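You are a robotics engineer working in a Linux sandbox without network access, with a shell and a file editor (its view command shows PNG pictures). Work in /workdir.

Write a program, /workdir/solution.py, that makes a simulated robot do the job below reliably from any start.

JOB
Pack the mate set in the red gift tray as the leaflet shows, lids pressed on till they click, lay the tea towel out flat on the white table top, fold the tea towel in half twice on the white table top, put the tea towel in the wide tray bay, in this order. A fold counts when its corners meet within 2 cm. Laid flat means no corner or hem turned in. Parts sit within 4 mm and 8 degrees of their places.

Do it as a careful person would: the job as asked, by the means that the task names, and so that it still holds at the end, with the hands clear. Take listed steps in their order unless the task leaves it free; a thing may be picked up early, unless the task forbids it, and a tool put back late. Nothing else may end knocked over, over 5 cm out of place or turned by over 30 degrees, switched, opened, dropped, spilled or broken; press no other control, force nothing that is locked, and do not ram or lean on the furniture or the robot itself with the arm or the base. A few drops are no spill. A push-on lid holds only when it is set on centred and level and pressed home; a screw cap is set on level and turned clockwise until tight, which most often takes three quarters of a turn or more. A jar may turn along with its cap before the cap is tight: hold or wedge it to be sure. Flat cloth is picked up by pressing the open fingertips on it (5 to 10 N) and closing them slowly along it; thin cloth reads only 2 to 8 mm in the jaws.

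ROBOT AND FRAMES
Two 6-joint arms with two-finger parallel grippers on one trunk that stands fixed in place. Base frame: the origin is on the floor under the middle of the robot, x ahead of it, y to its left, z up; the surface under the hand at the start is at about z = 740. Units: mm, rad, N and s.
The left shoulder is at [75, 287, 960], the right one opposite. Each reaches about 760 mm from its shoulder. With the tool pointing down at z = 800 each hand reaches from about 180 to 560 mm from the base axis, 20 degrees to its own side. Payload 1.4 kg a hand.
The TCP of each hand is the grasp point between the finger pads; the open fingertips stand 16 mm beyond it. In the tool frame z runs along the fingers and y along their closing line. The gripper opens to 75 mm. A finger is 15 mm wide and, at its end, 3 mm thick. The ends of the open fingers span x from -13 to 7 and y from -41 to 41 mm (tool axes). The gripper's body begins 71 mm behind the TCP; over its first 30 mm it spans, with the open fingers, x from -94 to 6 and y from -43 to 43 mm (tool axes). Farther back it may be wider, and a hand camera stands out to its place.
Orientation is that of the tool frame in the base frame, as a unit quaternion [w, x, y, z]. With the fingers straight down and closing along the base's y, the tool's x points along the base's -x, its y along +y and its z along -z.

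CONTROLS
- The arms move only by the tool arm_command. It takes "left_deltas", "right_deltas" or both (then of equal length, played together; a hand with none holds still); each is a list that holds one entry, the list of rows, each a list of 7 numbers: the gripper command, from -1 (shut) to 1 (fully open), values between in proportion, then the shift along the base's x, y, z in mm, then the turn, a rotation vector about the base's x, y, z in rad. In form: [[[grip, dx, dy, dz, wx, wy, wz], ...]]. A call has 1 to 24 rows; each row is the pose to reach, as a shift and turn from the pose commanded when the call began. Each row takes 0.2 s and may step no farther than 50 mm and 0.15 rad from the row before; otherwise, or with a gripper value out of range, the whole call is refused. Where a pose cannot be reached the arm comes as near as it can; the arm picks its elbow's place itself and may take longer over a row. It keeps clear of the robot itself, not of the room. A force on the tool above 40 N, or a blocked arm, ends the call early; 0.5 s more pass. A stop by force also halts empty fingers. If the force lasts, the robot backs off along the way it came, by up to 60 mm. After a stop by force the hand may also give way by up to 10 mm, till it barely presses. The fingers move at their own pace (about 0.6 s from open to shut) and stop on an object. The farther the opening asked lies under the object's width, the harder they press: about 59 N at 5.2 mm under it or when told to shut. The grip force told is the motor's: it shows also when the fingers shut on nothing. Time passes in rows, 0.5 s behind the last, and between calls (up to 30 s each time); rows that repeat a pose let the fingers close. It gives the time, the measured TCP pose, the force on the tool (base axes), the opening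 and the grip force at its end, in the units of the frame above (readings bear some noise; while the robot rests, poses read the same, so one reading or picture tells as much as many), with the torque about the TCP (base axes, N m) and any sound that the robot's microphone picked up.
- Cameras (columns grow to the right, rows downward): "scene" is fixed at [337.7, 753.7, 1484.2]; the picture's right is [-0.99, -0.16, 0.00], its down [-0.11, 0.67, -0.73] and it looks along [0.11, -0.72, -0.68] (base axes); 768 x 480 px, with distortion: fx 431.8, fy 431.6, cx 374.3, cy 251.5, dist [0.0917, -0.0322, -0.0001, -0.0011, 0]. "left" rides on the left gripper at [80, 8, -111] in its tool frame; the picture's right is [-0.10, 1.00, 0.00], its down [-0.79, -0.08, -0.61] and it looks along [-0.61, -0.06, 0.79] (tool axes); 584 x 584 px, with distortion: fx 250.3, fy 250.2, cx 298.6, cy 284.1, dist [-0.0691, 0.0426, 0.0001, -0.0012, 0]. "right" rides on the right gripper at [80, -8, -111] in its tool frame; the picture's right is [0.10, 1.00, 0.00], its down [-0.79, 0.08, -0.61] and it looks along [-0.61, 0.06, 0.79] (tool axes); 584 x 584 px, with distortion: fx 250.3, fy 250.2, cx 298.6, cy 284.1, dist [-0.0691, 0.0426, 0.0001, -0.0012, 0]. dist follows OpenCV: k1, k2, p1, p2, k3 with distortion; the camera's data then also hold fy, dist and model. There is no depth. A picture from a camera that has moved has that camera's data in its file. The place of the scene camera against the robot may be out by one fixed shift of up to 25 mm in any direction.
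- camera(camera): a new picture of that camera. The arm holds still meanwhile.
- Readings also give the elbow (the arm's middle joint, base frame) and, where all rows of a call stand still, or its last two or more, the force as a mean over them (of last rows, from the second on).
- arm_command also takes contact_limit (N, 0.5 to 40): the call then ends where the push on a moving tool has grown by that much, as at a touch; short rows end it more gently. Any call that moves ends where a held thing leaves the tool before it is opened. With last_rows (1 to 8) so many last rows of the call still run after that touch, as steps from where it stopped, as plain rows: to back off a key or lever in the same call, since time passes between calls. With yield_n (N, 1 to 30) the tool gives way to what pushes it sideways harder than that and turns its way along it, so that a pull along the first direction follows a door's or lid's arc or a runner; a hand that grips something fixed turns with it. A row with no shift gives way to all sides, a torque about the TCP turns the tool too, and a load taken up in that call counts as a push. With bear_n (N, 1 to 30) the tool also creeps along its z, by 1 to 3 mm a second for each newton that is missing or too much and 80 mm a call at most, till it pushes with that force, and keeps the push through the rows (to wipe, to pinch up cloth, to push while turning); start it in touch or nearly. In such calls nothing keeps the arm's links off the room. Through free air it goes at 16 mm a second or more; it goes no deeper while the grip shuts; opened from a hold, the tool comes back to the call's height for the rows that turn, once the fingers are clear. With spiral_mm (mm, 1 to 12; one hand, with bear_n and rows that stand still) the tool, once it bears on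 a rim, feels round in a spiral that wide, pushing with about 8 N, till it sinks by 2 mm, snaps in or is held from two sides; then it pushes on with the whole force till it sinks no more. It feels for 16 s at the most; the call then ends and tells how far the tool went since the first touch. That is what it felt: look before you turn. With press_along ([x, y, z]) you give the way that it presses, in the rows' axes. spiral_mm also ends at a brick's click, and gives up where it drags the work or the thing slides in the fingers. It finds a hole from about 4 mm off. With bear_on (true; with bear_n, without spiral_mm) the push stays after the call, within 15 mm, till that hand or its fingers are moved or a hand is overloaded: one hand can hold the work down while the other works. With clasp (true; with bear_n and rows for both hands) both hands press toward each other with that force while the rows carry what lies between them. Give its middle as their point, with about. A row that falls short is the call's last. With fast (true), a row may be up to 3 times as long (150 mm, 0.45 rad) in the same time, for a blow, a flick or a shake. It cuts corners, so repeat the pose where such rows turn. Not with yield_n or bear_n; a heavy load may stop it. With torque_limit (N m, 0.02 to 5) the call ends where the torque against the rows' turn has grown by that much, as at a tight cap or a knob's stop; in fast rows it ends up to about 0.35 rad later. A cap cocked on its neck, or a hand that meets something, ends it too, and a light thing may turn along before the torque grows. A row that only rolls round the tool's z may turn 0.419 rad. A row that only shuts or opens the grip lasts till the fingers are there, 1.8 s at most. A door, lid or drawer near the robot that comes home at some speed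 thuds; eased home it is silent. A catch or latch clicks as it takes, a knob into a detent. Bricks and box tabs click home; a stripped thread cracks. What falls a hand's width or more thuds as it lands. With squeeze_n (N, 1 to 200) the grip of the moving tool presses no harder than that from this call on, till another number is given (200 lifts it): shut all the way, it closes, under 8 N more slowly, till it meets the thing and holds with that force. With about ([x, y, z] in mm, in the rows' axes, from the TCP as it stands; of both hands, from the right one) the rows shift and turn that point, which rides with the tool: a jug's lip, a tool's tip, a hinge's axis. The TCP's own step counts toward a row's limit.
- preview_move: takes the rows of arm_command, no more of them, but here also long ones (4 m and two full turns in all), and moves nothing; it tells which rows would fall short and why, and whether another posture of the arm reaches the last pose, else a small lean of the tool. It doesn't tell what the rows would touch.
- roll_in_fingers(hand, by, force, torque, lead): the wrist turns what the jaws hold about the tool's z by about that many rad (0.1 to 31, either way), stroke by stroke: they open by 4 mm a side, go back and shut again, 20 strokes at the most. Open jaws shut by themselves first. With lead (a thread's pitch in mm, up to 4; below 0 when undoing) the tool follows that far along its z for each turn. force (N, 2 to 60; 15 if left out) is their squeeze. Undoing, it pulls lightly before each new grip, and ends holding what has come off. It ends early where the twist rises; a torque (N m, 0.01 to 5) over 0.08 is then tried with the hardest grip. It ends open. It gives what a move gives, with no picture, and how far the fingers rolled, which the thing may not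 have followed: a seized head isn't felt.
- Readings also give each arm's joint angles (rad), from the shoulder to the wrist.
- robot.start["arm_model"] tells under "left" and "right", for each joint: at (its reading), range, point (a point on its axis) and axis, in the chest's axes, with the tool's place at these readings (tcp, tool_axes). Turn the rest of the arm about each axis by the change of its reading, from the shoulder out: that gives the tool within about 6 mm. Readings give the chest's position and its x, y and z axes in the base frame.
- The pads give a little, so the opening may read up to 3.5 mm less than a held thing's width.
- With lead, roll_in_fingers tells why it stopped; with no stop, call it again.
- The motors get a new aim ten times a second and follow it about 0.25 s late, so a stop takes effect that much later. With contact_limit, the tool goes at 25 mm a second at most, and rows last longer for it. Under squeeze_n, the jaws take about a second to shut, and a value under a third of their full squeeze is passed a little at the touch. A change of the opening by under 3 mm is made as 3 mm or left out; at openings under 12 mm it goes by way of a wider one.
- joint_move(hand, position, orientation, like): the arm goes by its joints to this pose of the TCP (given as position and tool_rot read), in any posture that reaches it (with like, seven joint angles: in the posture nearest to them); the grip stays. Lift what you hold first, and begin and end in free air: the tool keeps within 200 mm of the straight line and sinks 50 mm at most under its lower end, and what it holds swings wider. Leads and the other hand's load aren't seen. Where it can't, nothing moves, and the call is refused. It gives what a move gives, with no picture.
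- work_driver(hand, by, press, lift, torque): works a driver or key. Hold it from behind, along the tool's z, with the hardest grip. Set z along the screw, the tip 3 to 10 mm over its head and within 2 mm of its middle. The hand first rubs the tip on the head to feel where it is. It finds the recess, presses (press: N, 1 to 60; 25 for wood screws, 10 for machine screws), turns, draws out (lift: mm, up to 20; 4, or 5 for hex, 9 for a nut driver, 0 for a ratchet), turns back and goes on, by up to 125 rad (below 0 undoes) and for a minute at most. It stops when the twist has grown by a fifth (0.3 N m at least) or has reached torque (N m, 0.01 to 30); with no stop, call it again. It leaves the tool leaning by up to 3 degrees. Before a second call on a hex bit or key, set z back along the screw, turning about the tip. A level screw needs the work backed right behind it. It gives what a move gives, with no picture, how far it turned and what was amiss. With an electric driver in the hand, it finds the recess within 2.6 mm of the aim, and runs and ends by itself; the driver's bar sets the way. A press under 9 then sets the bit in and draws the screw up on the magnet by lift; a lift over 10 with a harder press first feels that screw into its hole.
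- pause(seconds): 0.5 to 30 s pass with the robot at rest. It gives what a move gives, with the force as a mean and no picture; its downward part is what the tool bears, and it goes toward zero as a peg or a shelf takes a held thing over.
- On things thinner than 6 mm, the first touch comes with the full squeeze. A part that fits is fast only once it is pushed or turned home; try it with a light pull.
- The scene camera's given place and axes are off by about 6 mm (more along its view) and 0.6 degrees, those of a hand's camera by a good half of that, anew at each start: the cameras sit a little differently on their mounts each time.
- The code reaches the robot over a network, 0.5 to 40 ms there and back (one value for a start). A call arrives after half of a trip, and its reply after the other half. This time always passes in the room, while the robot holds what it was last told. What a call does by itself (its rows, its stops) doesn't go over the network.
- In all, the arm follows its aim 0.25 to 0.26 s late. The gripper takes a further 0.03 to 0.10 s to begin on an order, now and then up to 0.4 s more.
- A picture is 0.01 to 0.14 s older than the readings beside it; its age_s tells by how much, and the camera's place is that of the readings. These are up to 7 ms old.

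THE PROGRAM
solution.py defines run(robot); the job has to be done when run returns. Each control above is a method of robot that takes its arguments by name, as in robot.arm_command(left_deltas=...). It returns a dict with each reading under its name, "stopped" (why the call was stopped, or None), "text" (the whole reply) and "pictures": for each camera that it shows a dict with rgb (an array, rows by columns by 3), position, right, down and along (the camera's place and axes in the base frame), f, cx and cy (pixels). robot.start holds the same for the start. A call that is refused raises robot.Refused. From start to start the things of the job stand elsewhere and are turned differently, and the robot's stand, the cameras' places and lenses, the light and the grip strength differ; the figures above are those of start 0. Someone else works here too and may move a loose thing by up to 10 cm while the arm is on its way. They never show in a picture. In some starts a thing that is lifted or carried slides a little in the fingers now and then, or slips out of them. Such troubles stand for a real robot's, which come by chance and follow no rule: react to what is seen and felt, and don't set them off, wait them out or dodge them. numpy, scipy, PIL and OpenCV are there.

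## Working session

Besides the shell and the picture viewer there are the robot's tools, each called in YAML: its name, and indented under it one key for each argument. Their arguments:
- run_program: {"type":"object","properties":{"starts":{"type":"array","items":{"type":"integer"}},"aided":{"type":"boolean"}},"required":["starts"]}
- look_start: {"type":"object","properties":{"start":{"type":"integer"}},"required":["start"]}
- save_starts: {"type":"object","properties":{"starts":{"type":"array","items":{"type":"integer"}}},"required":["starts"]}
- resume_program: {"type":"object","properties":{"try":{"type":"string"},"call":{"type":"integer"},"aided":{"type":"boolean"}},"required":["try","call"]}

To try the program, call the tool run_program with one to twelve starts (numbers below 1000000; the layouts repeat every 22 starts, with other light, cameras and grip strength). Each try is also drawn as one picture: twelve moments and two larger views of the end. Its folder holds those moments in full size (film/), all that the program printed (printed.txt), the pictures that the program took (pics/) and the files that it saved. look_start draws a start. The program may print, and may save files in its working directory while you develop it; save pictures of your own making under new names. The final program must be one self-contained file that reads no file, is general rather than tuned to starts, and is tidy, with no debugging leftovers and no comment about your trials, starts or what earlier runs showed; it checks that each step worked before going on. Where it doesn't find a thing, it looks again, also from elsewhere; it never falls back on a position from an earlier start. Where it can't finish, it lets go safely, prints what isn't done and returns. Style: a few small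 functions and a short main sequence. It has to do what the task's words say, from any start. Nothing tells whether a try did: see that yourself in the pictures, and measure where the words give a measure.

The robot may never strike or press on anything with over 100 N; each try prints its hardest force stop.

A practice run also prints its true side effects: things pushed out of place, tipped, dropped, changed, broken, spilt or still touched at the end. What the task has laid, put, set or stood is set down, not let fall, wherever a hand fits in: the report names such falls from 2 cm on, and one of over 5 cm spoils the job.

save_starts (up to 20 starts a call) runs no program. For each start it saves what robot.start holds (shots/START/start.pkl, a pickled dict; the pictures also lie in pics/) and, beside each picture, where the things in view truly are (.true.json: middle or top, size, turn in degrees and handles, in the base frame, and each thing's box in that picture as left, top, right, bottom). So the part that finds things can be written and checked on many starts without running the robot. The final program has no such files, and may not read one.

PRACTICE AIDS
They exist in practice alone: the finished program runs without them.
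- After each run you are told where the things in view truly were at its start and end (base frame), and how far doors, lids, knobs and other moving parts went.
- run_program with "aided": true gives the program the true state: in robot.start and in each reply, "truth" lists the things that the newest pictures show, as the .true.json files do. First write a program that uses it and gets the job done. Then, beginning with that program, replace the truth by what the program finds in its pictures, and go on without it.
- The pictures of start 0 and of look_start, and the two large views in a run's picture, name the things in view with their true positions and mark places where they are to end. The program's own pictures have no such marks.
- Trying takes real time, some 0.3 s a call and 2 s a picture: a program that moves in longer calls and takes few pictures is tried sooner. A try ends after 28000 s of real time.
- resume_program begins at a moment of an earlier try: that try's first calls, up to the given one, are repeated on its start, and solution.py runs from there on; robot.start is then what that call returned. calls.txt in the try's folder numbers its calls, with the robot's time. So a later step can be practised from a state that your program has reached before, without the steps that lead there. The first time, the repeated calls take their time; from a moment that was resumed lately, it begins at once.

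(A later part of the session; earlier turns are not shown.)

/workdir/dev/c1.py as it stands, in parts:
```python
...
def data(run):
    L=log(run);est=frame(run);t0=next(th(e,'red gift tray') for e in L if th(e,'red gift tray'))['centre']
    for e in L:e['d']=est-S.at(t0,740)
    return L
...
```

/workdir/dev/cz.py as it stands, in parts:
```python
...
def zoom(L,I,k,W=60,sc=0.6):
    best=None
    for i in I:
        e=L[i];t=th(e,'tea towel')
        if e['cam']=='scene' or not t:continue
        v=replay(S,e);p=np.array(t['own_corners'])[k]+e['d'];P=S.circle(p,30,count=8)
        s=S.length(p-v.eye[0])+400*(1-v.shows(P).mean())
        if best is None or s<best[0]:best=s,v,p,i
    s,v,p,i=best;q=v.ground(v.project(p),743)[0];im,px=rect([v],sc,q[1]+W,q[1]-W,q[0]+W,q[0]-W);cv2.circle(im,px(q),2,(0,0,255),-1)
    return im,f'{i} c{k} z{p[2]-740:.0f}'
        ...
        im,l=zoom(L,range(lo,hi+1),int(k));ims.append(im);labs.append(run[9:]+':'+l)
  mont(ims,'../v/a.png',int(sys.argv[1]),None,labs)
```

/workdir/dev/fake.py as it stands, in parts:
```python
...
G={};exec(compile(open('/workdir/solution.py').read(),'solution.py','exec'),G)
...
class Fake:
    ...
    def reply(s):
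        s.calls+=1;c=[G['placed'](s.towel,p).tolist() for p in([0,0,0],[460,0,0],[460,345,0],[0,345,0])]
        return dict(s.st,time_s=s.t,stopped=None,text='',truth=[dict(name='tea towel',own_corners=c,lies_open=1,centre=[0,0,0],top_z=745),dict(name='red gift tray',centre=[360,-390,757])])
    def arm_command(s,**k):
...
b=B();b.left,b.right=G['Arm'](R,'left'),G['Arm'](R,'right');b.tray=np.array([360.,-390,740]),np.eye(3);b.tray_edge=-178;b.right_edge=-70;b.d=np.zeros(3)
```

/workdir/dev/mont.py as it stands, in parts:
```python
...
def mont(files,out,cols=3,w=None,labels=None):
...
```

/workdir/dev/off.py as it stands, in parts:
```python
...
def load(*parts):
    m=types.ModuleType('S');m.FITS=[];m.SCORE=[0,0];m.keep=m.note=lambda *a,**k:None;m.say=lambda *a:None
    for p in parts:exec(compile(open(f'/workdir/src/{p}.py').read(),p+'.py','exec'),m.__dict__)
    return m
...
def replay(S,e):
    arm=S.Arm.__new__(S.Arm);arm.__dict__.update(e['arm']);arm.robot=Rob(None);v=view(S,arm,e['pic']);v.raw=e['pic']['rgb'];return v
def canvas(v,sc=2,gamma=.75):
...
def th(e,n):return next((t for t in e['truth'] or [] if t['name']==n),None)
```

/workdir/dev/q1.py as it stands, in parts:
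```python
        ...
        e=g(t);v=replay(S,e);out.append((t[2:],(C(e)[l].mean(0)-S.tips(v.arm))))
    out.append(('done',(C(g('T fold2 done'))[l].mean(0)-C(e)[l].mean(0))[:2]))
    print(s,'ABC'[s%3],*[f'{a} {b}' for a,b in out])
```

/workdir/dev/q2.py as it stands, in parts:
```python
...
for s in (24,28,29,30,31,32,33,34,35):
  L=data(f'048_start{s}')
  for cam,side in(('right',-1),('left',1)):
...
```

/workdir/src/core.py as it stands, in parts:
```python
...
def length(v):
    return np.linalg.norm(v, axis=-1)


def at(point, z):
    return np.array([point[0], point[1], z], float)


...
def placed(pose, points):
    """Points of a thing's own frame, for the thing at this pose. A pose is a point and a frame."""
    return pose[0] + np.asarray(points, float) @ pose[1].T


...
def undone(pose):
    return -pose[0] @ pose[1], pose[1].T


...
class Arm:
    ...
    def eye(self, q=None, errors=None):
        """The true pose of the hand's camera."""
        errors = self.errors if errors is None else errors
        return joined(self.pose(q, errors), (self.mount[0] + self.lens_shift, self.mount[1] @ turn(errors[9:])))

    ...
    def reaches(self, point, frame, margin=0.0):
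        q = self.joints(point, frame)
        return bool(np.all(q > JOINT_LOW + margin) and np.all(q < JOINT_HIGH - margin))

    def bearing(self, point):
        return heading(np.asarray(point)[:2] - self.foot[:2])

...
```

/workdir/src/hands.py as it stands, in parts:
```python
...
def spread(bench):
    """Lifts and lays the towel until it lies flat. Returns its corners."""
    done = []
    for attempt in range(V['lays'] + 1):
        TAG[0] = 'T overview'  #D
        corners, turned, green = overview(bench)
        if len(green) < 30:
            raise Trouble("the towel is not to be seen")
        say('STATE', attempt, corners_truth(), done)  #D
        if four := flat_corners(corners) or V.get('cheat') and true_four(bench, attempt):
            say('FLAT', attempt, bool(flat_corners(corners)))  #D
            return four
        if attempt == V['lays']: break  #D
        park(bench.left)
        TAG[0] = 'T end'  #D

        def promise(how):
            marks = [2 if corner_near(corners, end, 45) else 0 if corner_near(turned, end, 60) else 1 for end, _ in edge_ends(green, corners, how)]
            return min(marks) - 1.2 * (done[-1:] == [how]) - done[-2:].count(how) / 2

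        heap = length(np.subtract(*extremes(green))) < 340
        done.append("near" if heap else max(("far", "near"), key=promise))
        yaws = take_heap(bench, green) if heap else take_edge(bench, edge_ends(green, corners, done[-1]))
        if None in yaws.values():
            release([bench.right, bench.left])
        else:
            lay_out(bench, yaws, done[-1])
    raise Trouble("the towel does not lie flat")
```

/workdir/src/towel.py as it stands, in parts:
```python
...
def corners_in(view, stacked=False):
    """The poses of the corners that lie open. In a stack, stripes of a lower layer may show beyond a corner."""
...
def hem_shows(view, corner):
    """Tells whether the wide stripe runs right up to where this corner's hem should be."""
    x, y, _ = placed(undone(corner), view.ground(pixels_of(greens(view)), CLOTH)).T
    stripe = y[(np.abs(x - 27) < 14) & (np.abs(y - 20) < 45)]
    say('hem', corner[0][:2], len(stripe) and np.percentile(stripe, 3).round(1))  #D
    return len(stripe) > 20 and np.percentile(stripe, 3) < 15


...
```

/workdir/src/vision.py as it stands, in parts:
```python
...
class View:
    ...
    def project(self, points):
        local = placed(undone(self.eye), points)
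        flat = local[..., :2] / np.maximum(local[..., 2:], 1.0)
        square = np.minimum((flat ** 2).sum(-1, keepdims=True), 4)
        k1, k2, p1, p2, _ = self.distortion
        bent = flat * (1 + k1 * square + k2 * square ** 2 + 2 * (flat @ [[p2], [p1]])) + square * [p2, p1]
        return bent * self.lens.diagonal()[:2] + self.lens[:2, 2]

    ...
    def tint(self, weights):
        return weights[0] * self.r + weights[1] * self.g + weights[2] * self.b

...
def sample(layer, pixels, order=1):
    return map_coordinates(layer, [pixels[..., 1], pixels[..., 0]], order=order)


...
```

View /workdir/v/a.png

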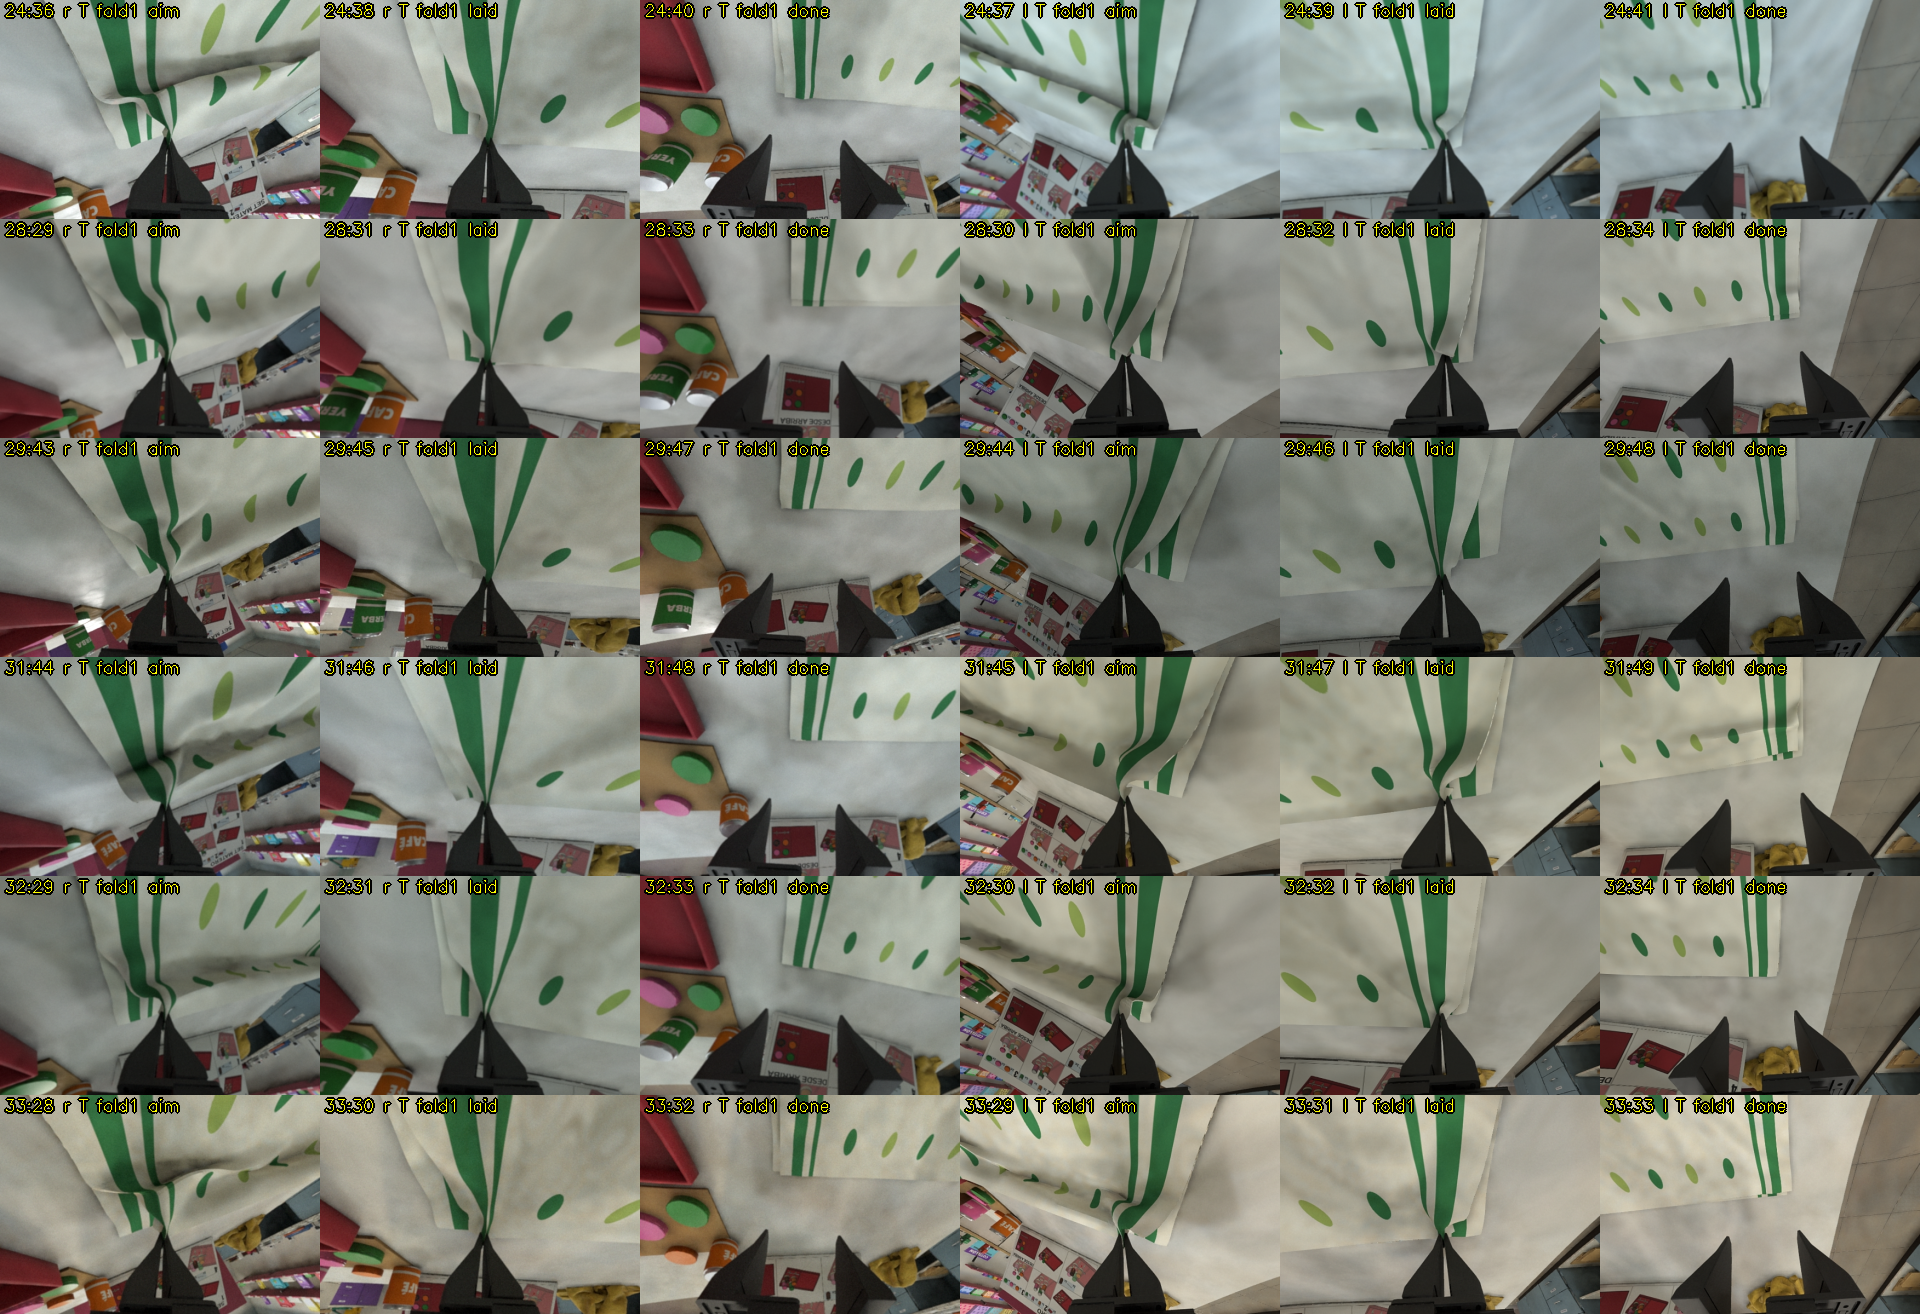

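```bash
cd /workdir/dev; cat cz.py mont.py; cat > q3.py <<'E'
from c1 import *
S=load('core','vision','tray','towel','hands')
ims=[];labs=[]
for s,tag,cam in [(s,t,'left') for s in (24,28,29,31,32,33) for t in ('T fold2 done',)]+[(s,'T overview','left') for s in (31,25,28,33,30,32)]:
    L=data(f'048_start{s}');I=[e for e in L if e['tag']==tag and e['cam']==cam];e=I[-1] if 'fold' in tag else I[-4]
    v=replay(S,e);c=np.array(th(e,'tea towel')['own_corners'])+e['d']
    p=c.mean(0) if 'fold' in tag else c[np.argmax(c[:,1]-c[:,0])]
    x,y=np.meshgrid(np.arange(90,-90,-.6),np.arange(90,-90,-.6),indexing='ij');uv=v.project(S.at(p,744)+np.dstack([x,y,0*x]))
    rgb=np.dstack([S.sample(v.raw[...,k].astype(float),uv) for k in(2,1,0)])
    t=S.sample(cv2.GaussianBlur(v.tint((.5,.5,-1)),(0,0),1.2),uv)
    ims+=[np.uint8(rgb),cv2.applyColorMap(np.uint8(np.clip((t+.08)*1000,0,255)),cv2.COLORMAP_TURBO)];labs+=[f'{s} {tag}','']
mont(ims,'../v/a.png',6,None,labs)
E
python3 q3.py
```

```text
"""cz.py cols corner run:pic ... : zoom on one true corner (first picture from pic on that shows it well)"""
from top import *
def zoom(L,I,k,W=60,sc=0.6):
    best=None
    for i in I:
        e=L[i];t=th(e,'tea towel')
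        if e['cam']=='scene' or not t:continue
        v=replay(S,e);p=np.array(t['own_corners'])[k]+e['d'];P=S.circle(p,30,count=8)
        s=S.length(p-v.eye[0])+400*(1-v.shows(P).mean())
        if best is None or s<best[0]:best=s,v,p,i
    s,v,p,i=best;q=v.ground(v.project(p),743)[0];im,px=rect([v],sc,q[1]+W,q[1]-W,q[0]+W,q[0]-W);cv2.circle(im,px(q),2,(0,0,255),-1)
    return im,f'{i} c{k} z{p[2]-740:.0f}'
if __name__=='__main__':
  ims=[];labs=[]
  for a in sys.argv[3:]:
    run,sel=a.split(':');L=data(run);lo,hi=int(sel.split('-')[0]),int(sel.split('-')[-1])
    for k in sys.argv[2]:
        im,l=zoom(L,range(lo,hi+1),int(k));ims.append(im);labs.append(run[9:]+':'+l)
  mont(ims,'../v/a.png',int(sys.argv[1]),None,labs)
import os
if os.path.exists('/workdir/v/a.png'):os.remove('/workdir/v/a.png')
import sys,cv2,numpy as np
def mont(files,out,cols=3,w=None,labels=None):
    ims=[cv2.imread(f) if isinstance(f,str) else f for f in files]
    if w: ims=[cv2.resize(i,(w,int(round(i.shape[0]*w/i.shape[1]))),interpolation=cv2.INTER_AREA) for i in ims]
    H=max(i.shape[0] for i in ims);W=max(i.shape[1] for i in ims)
    rows=(len(ims)+cols-1)//cols
    M=np.zeros((rows*H,cols*W,3),np.uint8)
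    for k,i in enumerate(ims):
        i=i.copy()
        lab=labels[k] if labels else (files[k].split('/')[-1][:-4] if isinstance(files[k],str) else str(k))
        cv2.putText(i,str(lab),(4,16),0,0.55,(0,0,0),3);cv2.putText(i,str(lab),(4,16),0,0.55,(0,255,255),1)
        M[k//cols*H:k//cols*H+i.shape[0],k%cols*W:k%cols*W+i.shape[1]]=i
    cv2.imwrite(out,M)
if __name__=='__main__':
    out,cols,w=sys.argv[1],int(sys.argv[2]),int(sys.argv[3])
    mont(sys.argv[4:],out,cols,w or None)
```

View /workdir/v/a.png

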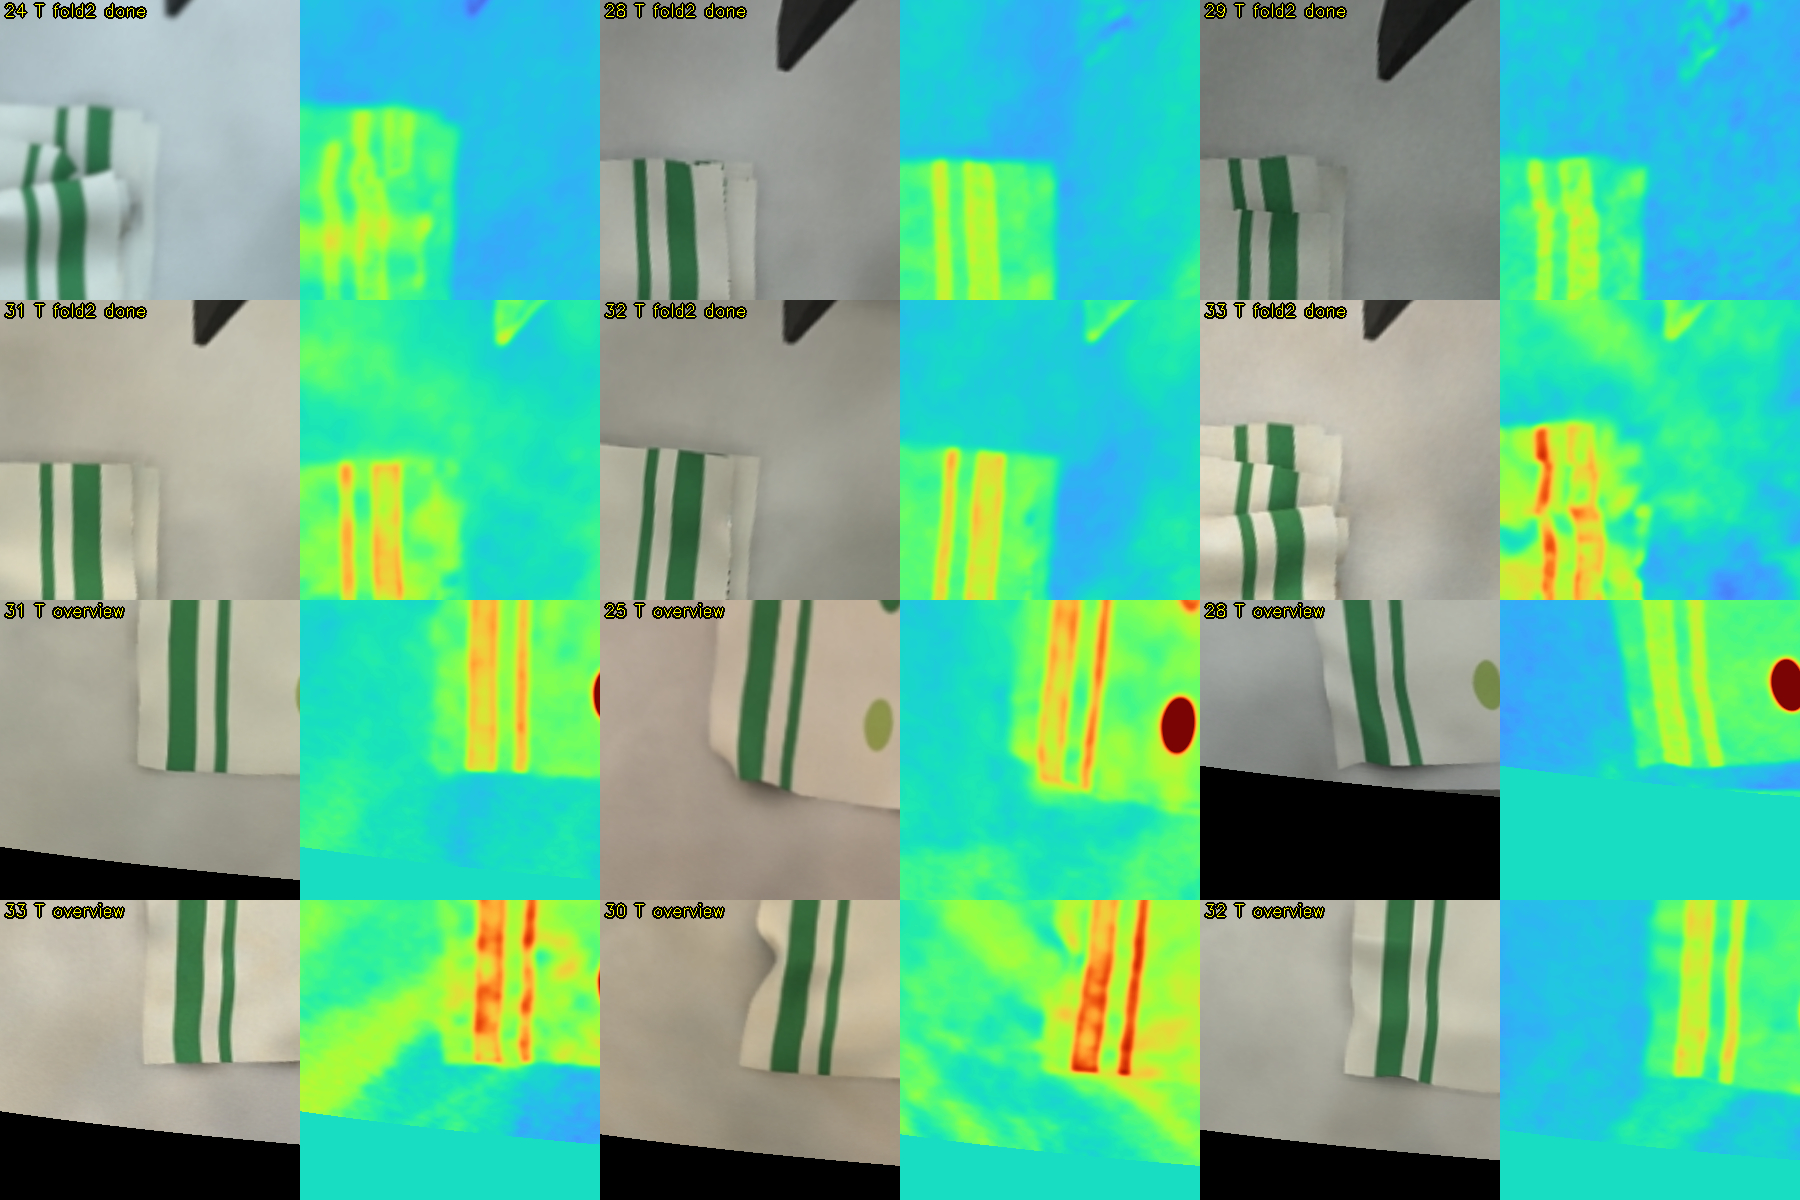

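```bash
cd /workdir; for r in runs/047_*; do echo "$(basename $r): $(grep -E '^STATE [1-9]' $r/log.txt | sed -E 's/STATE ([0-9]) \(array\(\[([^]]*)\]\), array\(\[[^]]*\]\), ([0-9.]*), ([0-9.]*)\).*\x27([a-z]*)\x27\]/\5 [\2] \3;/; s/\.,//g; s/  */ /g' | tr '\n' ' ')"; done; ls runs | sed 's/_start.*//' | uniq -c | awk '$1>3{printf "%s:%s ",$2,$1}'; cd dev; cat > q4.py <<'E'
"""collects corner detections from overview pictures with truth"""
from c1 import *
S=load('core','vision','tray','towel','hands')
out=[]
for run in sorted(map(os.path.basename,glob.glob('/workdir/runs/04[78]_*')+glob.glob('/workdir/runs/03[0-9]_*'))):
    try:L=data(run)
    except Exception as ex:continue
    for i,e in enumerate(L):
        if e['tag']!='T overview' or not th(e,'tea towel') or th(e,'tea towel')['lies_open']<.85:continue
        v=replay(S,e);c=np.array(th(e,'tea towel')['own_corners'])+e['d']
        for pose in S.corners_in(v):
            k=S.length((c-pose[0])[:,:2]).argmin()
            # true inset of the corner, from the other three
            o=[(k+1)%4,(k+2)%4,(k+3)%4];ideal=c[o[0]]+c[o[2]]-c[o[1]]
            x,y=np.meshgrid(np.arange(-40,70.),np.arange(-40,70.),indexing='ij');P=S.placed(pose,np.dstack([x,y,0*x]));uv=v.project(P)
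            out.append(dict(run=run,i=i,k=int(k),off=S.placed(S.undone(pose),c[k]),inset=(c[k]-ideal)@pose[1],z=c[k][2]-741,dist=S.length(pose[0]-v.eye[0]),hem=S.hem_shows(v,pose),
              rgb=np.float32(np.dstack([S.sample(v.rgb[...,j],uv) for j in range(3)])),free=S.sample(v.free,uv,0)))
pickle.dump(out,open('ear.pkl','wb'));print(len(out))
E
time python3 q4.py
```

```text
047_start1: near [ -79 -165 -28 -274 -99 -6.] 0.53; far [ -16 -149 3 -315 -155 -71.] 0.57; near [ -16 -149 3 -315 -155 -71.] 0.57; 
047_start11: near [-376 -264 -56 -29 -211 -145.] 0.5; far [-304 -263 -172 -113 -369 -23.] 0.34; near [-15 -29 5 -37 -51 -60.] 0.87; 
047_start26: near [ 8 -8 4 -13 14 6.] 0.98; 
047_start32: near [ 1 -49 -1 -90 -28 -25.] 0.93; far [ 3 4 -3 -16 -17 -5.] 0.97; 
047_start39: near [ 4 -10 -34 5 1 7.] 0.97; near [ 8 4 -11 0 1 6.] 0.98; 
047_start5: near [ 10 -5 -5 -17 1 1.] 0.96; 
047_start50: near [ 7 4 -22 4 -21 -14.] 0.98; far [ 11 14 -11 1 -12 -1.] 0.97; 
047_start56: near [ 7 5 0 -4 2 4.] 0.96; 
047_start60: near [ -8 -28 -75 6 -14 10.] 0.91; far [-14 1 0 6 1 12.] 0.95; 
047_start66: near [ 5 6 -17 2 -4 8.] 0.98; 
047_start72: near [ -1 -168 -17 -198 -4 -19.] 0.8; far [ 9 7 -8 0 -2 2.] 0.97; 
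047_start8: near [-394 -293 -87 -76 -255 -102.] 0.41; far [-365 -372 -140 -109 -279 -117.] 0.36; near [-296 -528 -146 -135 -398 -211.] 0.22; 
007:4 008:4 011:4 012:4 013:6 014:6 017:8 018:12 020:12 024:12 031:12 034:12 035:12 036:12 037:12 038:12 039:12 047:12 048:12 
Still running in the background as job /tmp/bash_jobs.1000/d237268c6fee (pid 17627).
```

```bash
cd /workdir/dev; cat /tmp/bash_jobs.1000/d237268c6fee/stdout | tail -2; cat > q5.py <<'E'
from fake import *
tip_at,facing,slant=G['tip_at'],G['facing'],G['slant']
for arm,ys in((b.left,(-90,10)),(b.right,(150,200,250))):
  for y in ys:
    for x in(280,330):
      p=lambda h:np.array([x,y,740+h])
      print(arm.name,x,y,[(h,[t for t in range(0,150,5) if arm.reaches(*tip_at(p(h),facing(arm.bearing(p(h)),t)),.03)][:1]) for h in(250,350,450,520,560,600,640)])
for x in(310,376):
  for y in(-290,-310,-200):
    print(x,y,[(h,[l for l in range(0,100,5) if b.left.reaches(*tip_at(np.array([x,y,740+h]),slant(l,0,0)),.03)][:1]) for h in(50,120,200,230)])
E
python3 q5.py
```

```text
047_start8: near [-394 -293 -87 -76 -255 -102.] 0.41; far [-365 -372 -140 -109 -279 -117.] 0.36; near [-296 -528 -146 -135 -398 -211.] 0.22; 
007:4 008:4 011:4 012:4 013:6 014:6 017:8 018:12 020:12 024:12 031:12 034:12 035:12 036:12 037:12 038:12 039:12 047:12 048:12 
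Still running in the background as job /tmp/bash_jobs.1000/35cc0722962e (pid 17712).
```

```bash
top -bn1 | head -12; free -m; cat /tmp/bash_jobs.1000/35cc0722962e/stdout | tail; cat /tmp/bash_jobs.1000/d237268c6fee/stderr
```

```text
top - 07:52:00 up 14:43,  0 users,  load average: 5.19, 4.27, 2.91
Tasks: 86 total, 4 running, 81 sleep, 1 d-sleep, 0 stopped, 0 zombie
%Cpu(s):  0.0 us, 24.3 sy,  0.0 ni,  1.8 id,  9.1 wa,  0.0 hi,  2.0 si, 62.9 st 
MiB Mem :   3984.7 total,     86.5 free,   3898.2 used,     55.3 buff/cache     
MiB Swap:      0.0 total,      0.0 free,      0.0 used.     86.5 avail Mem 

  PID USER      PR  NI    VIRT    RES    SHR S  %CPU  %MEM     TIME+ COMMAND
   51 root      20   0       0      0      0 R  14.9   0.0  14:04.96 kswapd0
  442 root      20   0   31260  22612   2560 D   4.6   0.6   8:41.46 python3.13
17717 agent     20   0   60276   5516     48 R   3.4   0.1   1:08.02 python3.13
17694 agent     20   0 4371280   3.7g    320 R   2.3  94.2   6:36.00 python3.13
17736 agent     20   0    8484   3360   1108 R   2.3   0.1   0:00.93 top
               total        used        free      shared  buff/cache   available
Mem:            3984        3898          86          13          54          86
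Swap:              0           0           0
047_start8: near [-394 -293 -87 -76 -255 -102.] 0.41; far [-365 -372 -140 -109 -279 -117.] 0.36; near [-296 -528 -146 -135 -398 -211.] 0.22; 
007:4 008:4 011:4 012:4 013:6 014:6 017:8 018:12 020:12 024:12 031:12 034:12 035:12 036:12 037:12 038:12 039:12 047:12 048:12 
```

```bash
kill -9 17694; sleep 3; cd /workdir/dev; sed -i "s/v=replay(S,e);c=np/S.FITS.clear();S.SCORE.clear();v=replay(S,e);c=np/; s/03\[0-9\]_/03[6-9]_/" q4.py; sed -i "s/    arm=S.Arm.__new__(S.Arm);/    del S.FITS[:-3];arm=S.Arm.__new__(S.Arm);/" off.py; (timeout 400 python3 q4.py > q4.out 2>&1 &) ; timeout 60 python3 q5.py
```

```text
left 280 -90 [(250, [20]), (350, [35]), (450, [55]), (520, [65]), (560, [75]), (600, [85]), (640, [90])]
left 330 -90 [(250, [20]), (350, [40]), (450, [55]), (520, [70]), (560, [80]), (600, [85]), (640, [95])]
left 280 10 [(250, [10]), (350, [30]), (450, [45]), (520, [60]), (560, [70]), (600, [80]), (640, [85])]
left 330 10 [(250, [15]), (350, [30]), (450, [45]), (520, [60]), (560, [70]), (600, [80]), (640, [90])]
right 280 150 [(250, [30]), (350, [40]), (450, [60]), (520, [75]), (560, [80]), (600, [90]), (640, [95])]
right 330 150 [(250, [30]), (350, [45]), (450, [65]), (520, [75]), (560, [85]), (600, [90]), (640, [100])]
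right 280 200 [(250, [35]), (350, [50]), (450, [65]), (520, [80]), (560, [85]), (600, [95]), (640, [100])]
right 330 200 [(250, [40]), (350, [55]), (450, [70]), (520, [80]), (560, [90]), (600, [95]), (640, [105])]
right 280 250 [(250, [45]), (350, [55]), (450, [75]), (520, [85]), (560, [90]), (600, [100]), (640, [110])]
right 330 250 [(250, [50]), (350, [60]), (450, [75]), (520, [90]), (560, [95]), (600, [105]), (640, [115])]
310 -290 [(50, [40]), (120, [40]), (200, [50]), (230, [50])]
310 -310 [(50, [45]), (120, [45]), (200, [50]), (230, [55])]
310 -200 [(50, [20]), (120, [25]), (200, [30]), (230, [35])]
376 -290 [(50, [55]), (120, [55]), (200, [60]), (230, [60])]
376 -310 [(50, [60]), (120, [60]), (200, [65]), (230, [65])]
376 -200 [(50, [30]), (120, [35]), (200, [40]), (230, [45])]
```

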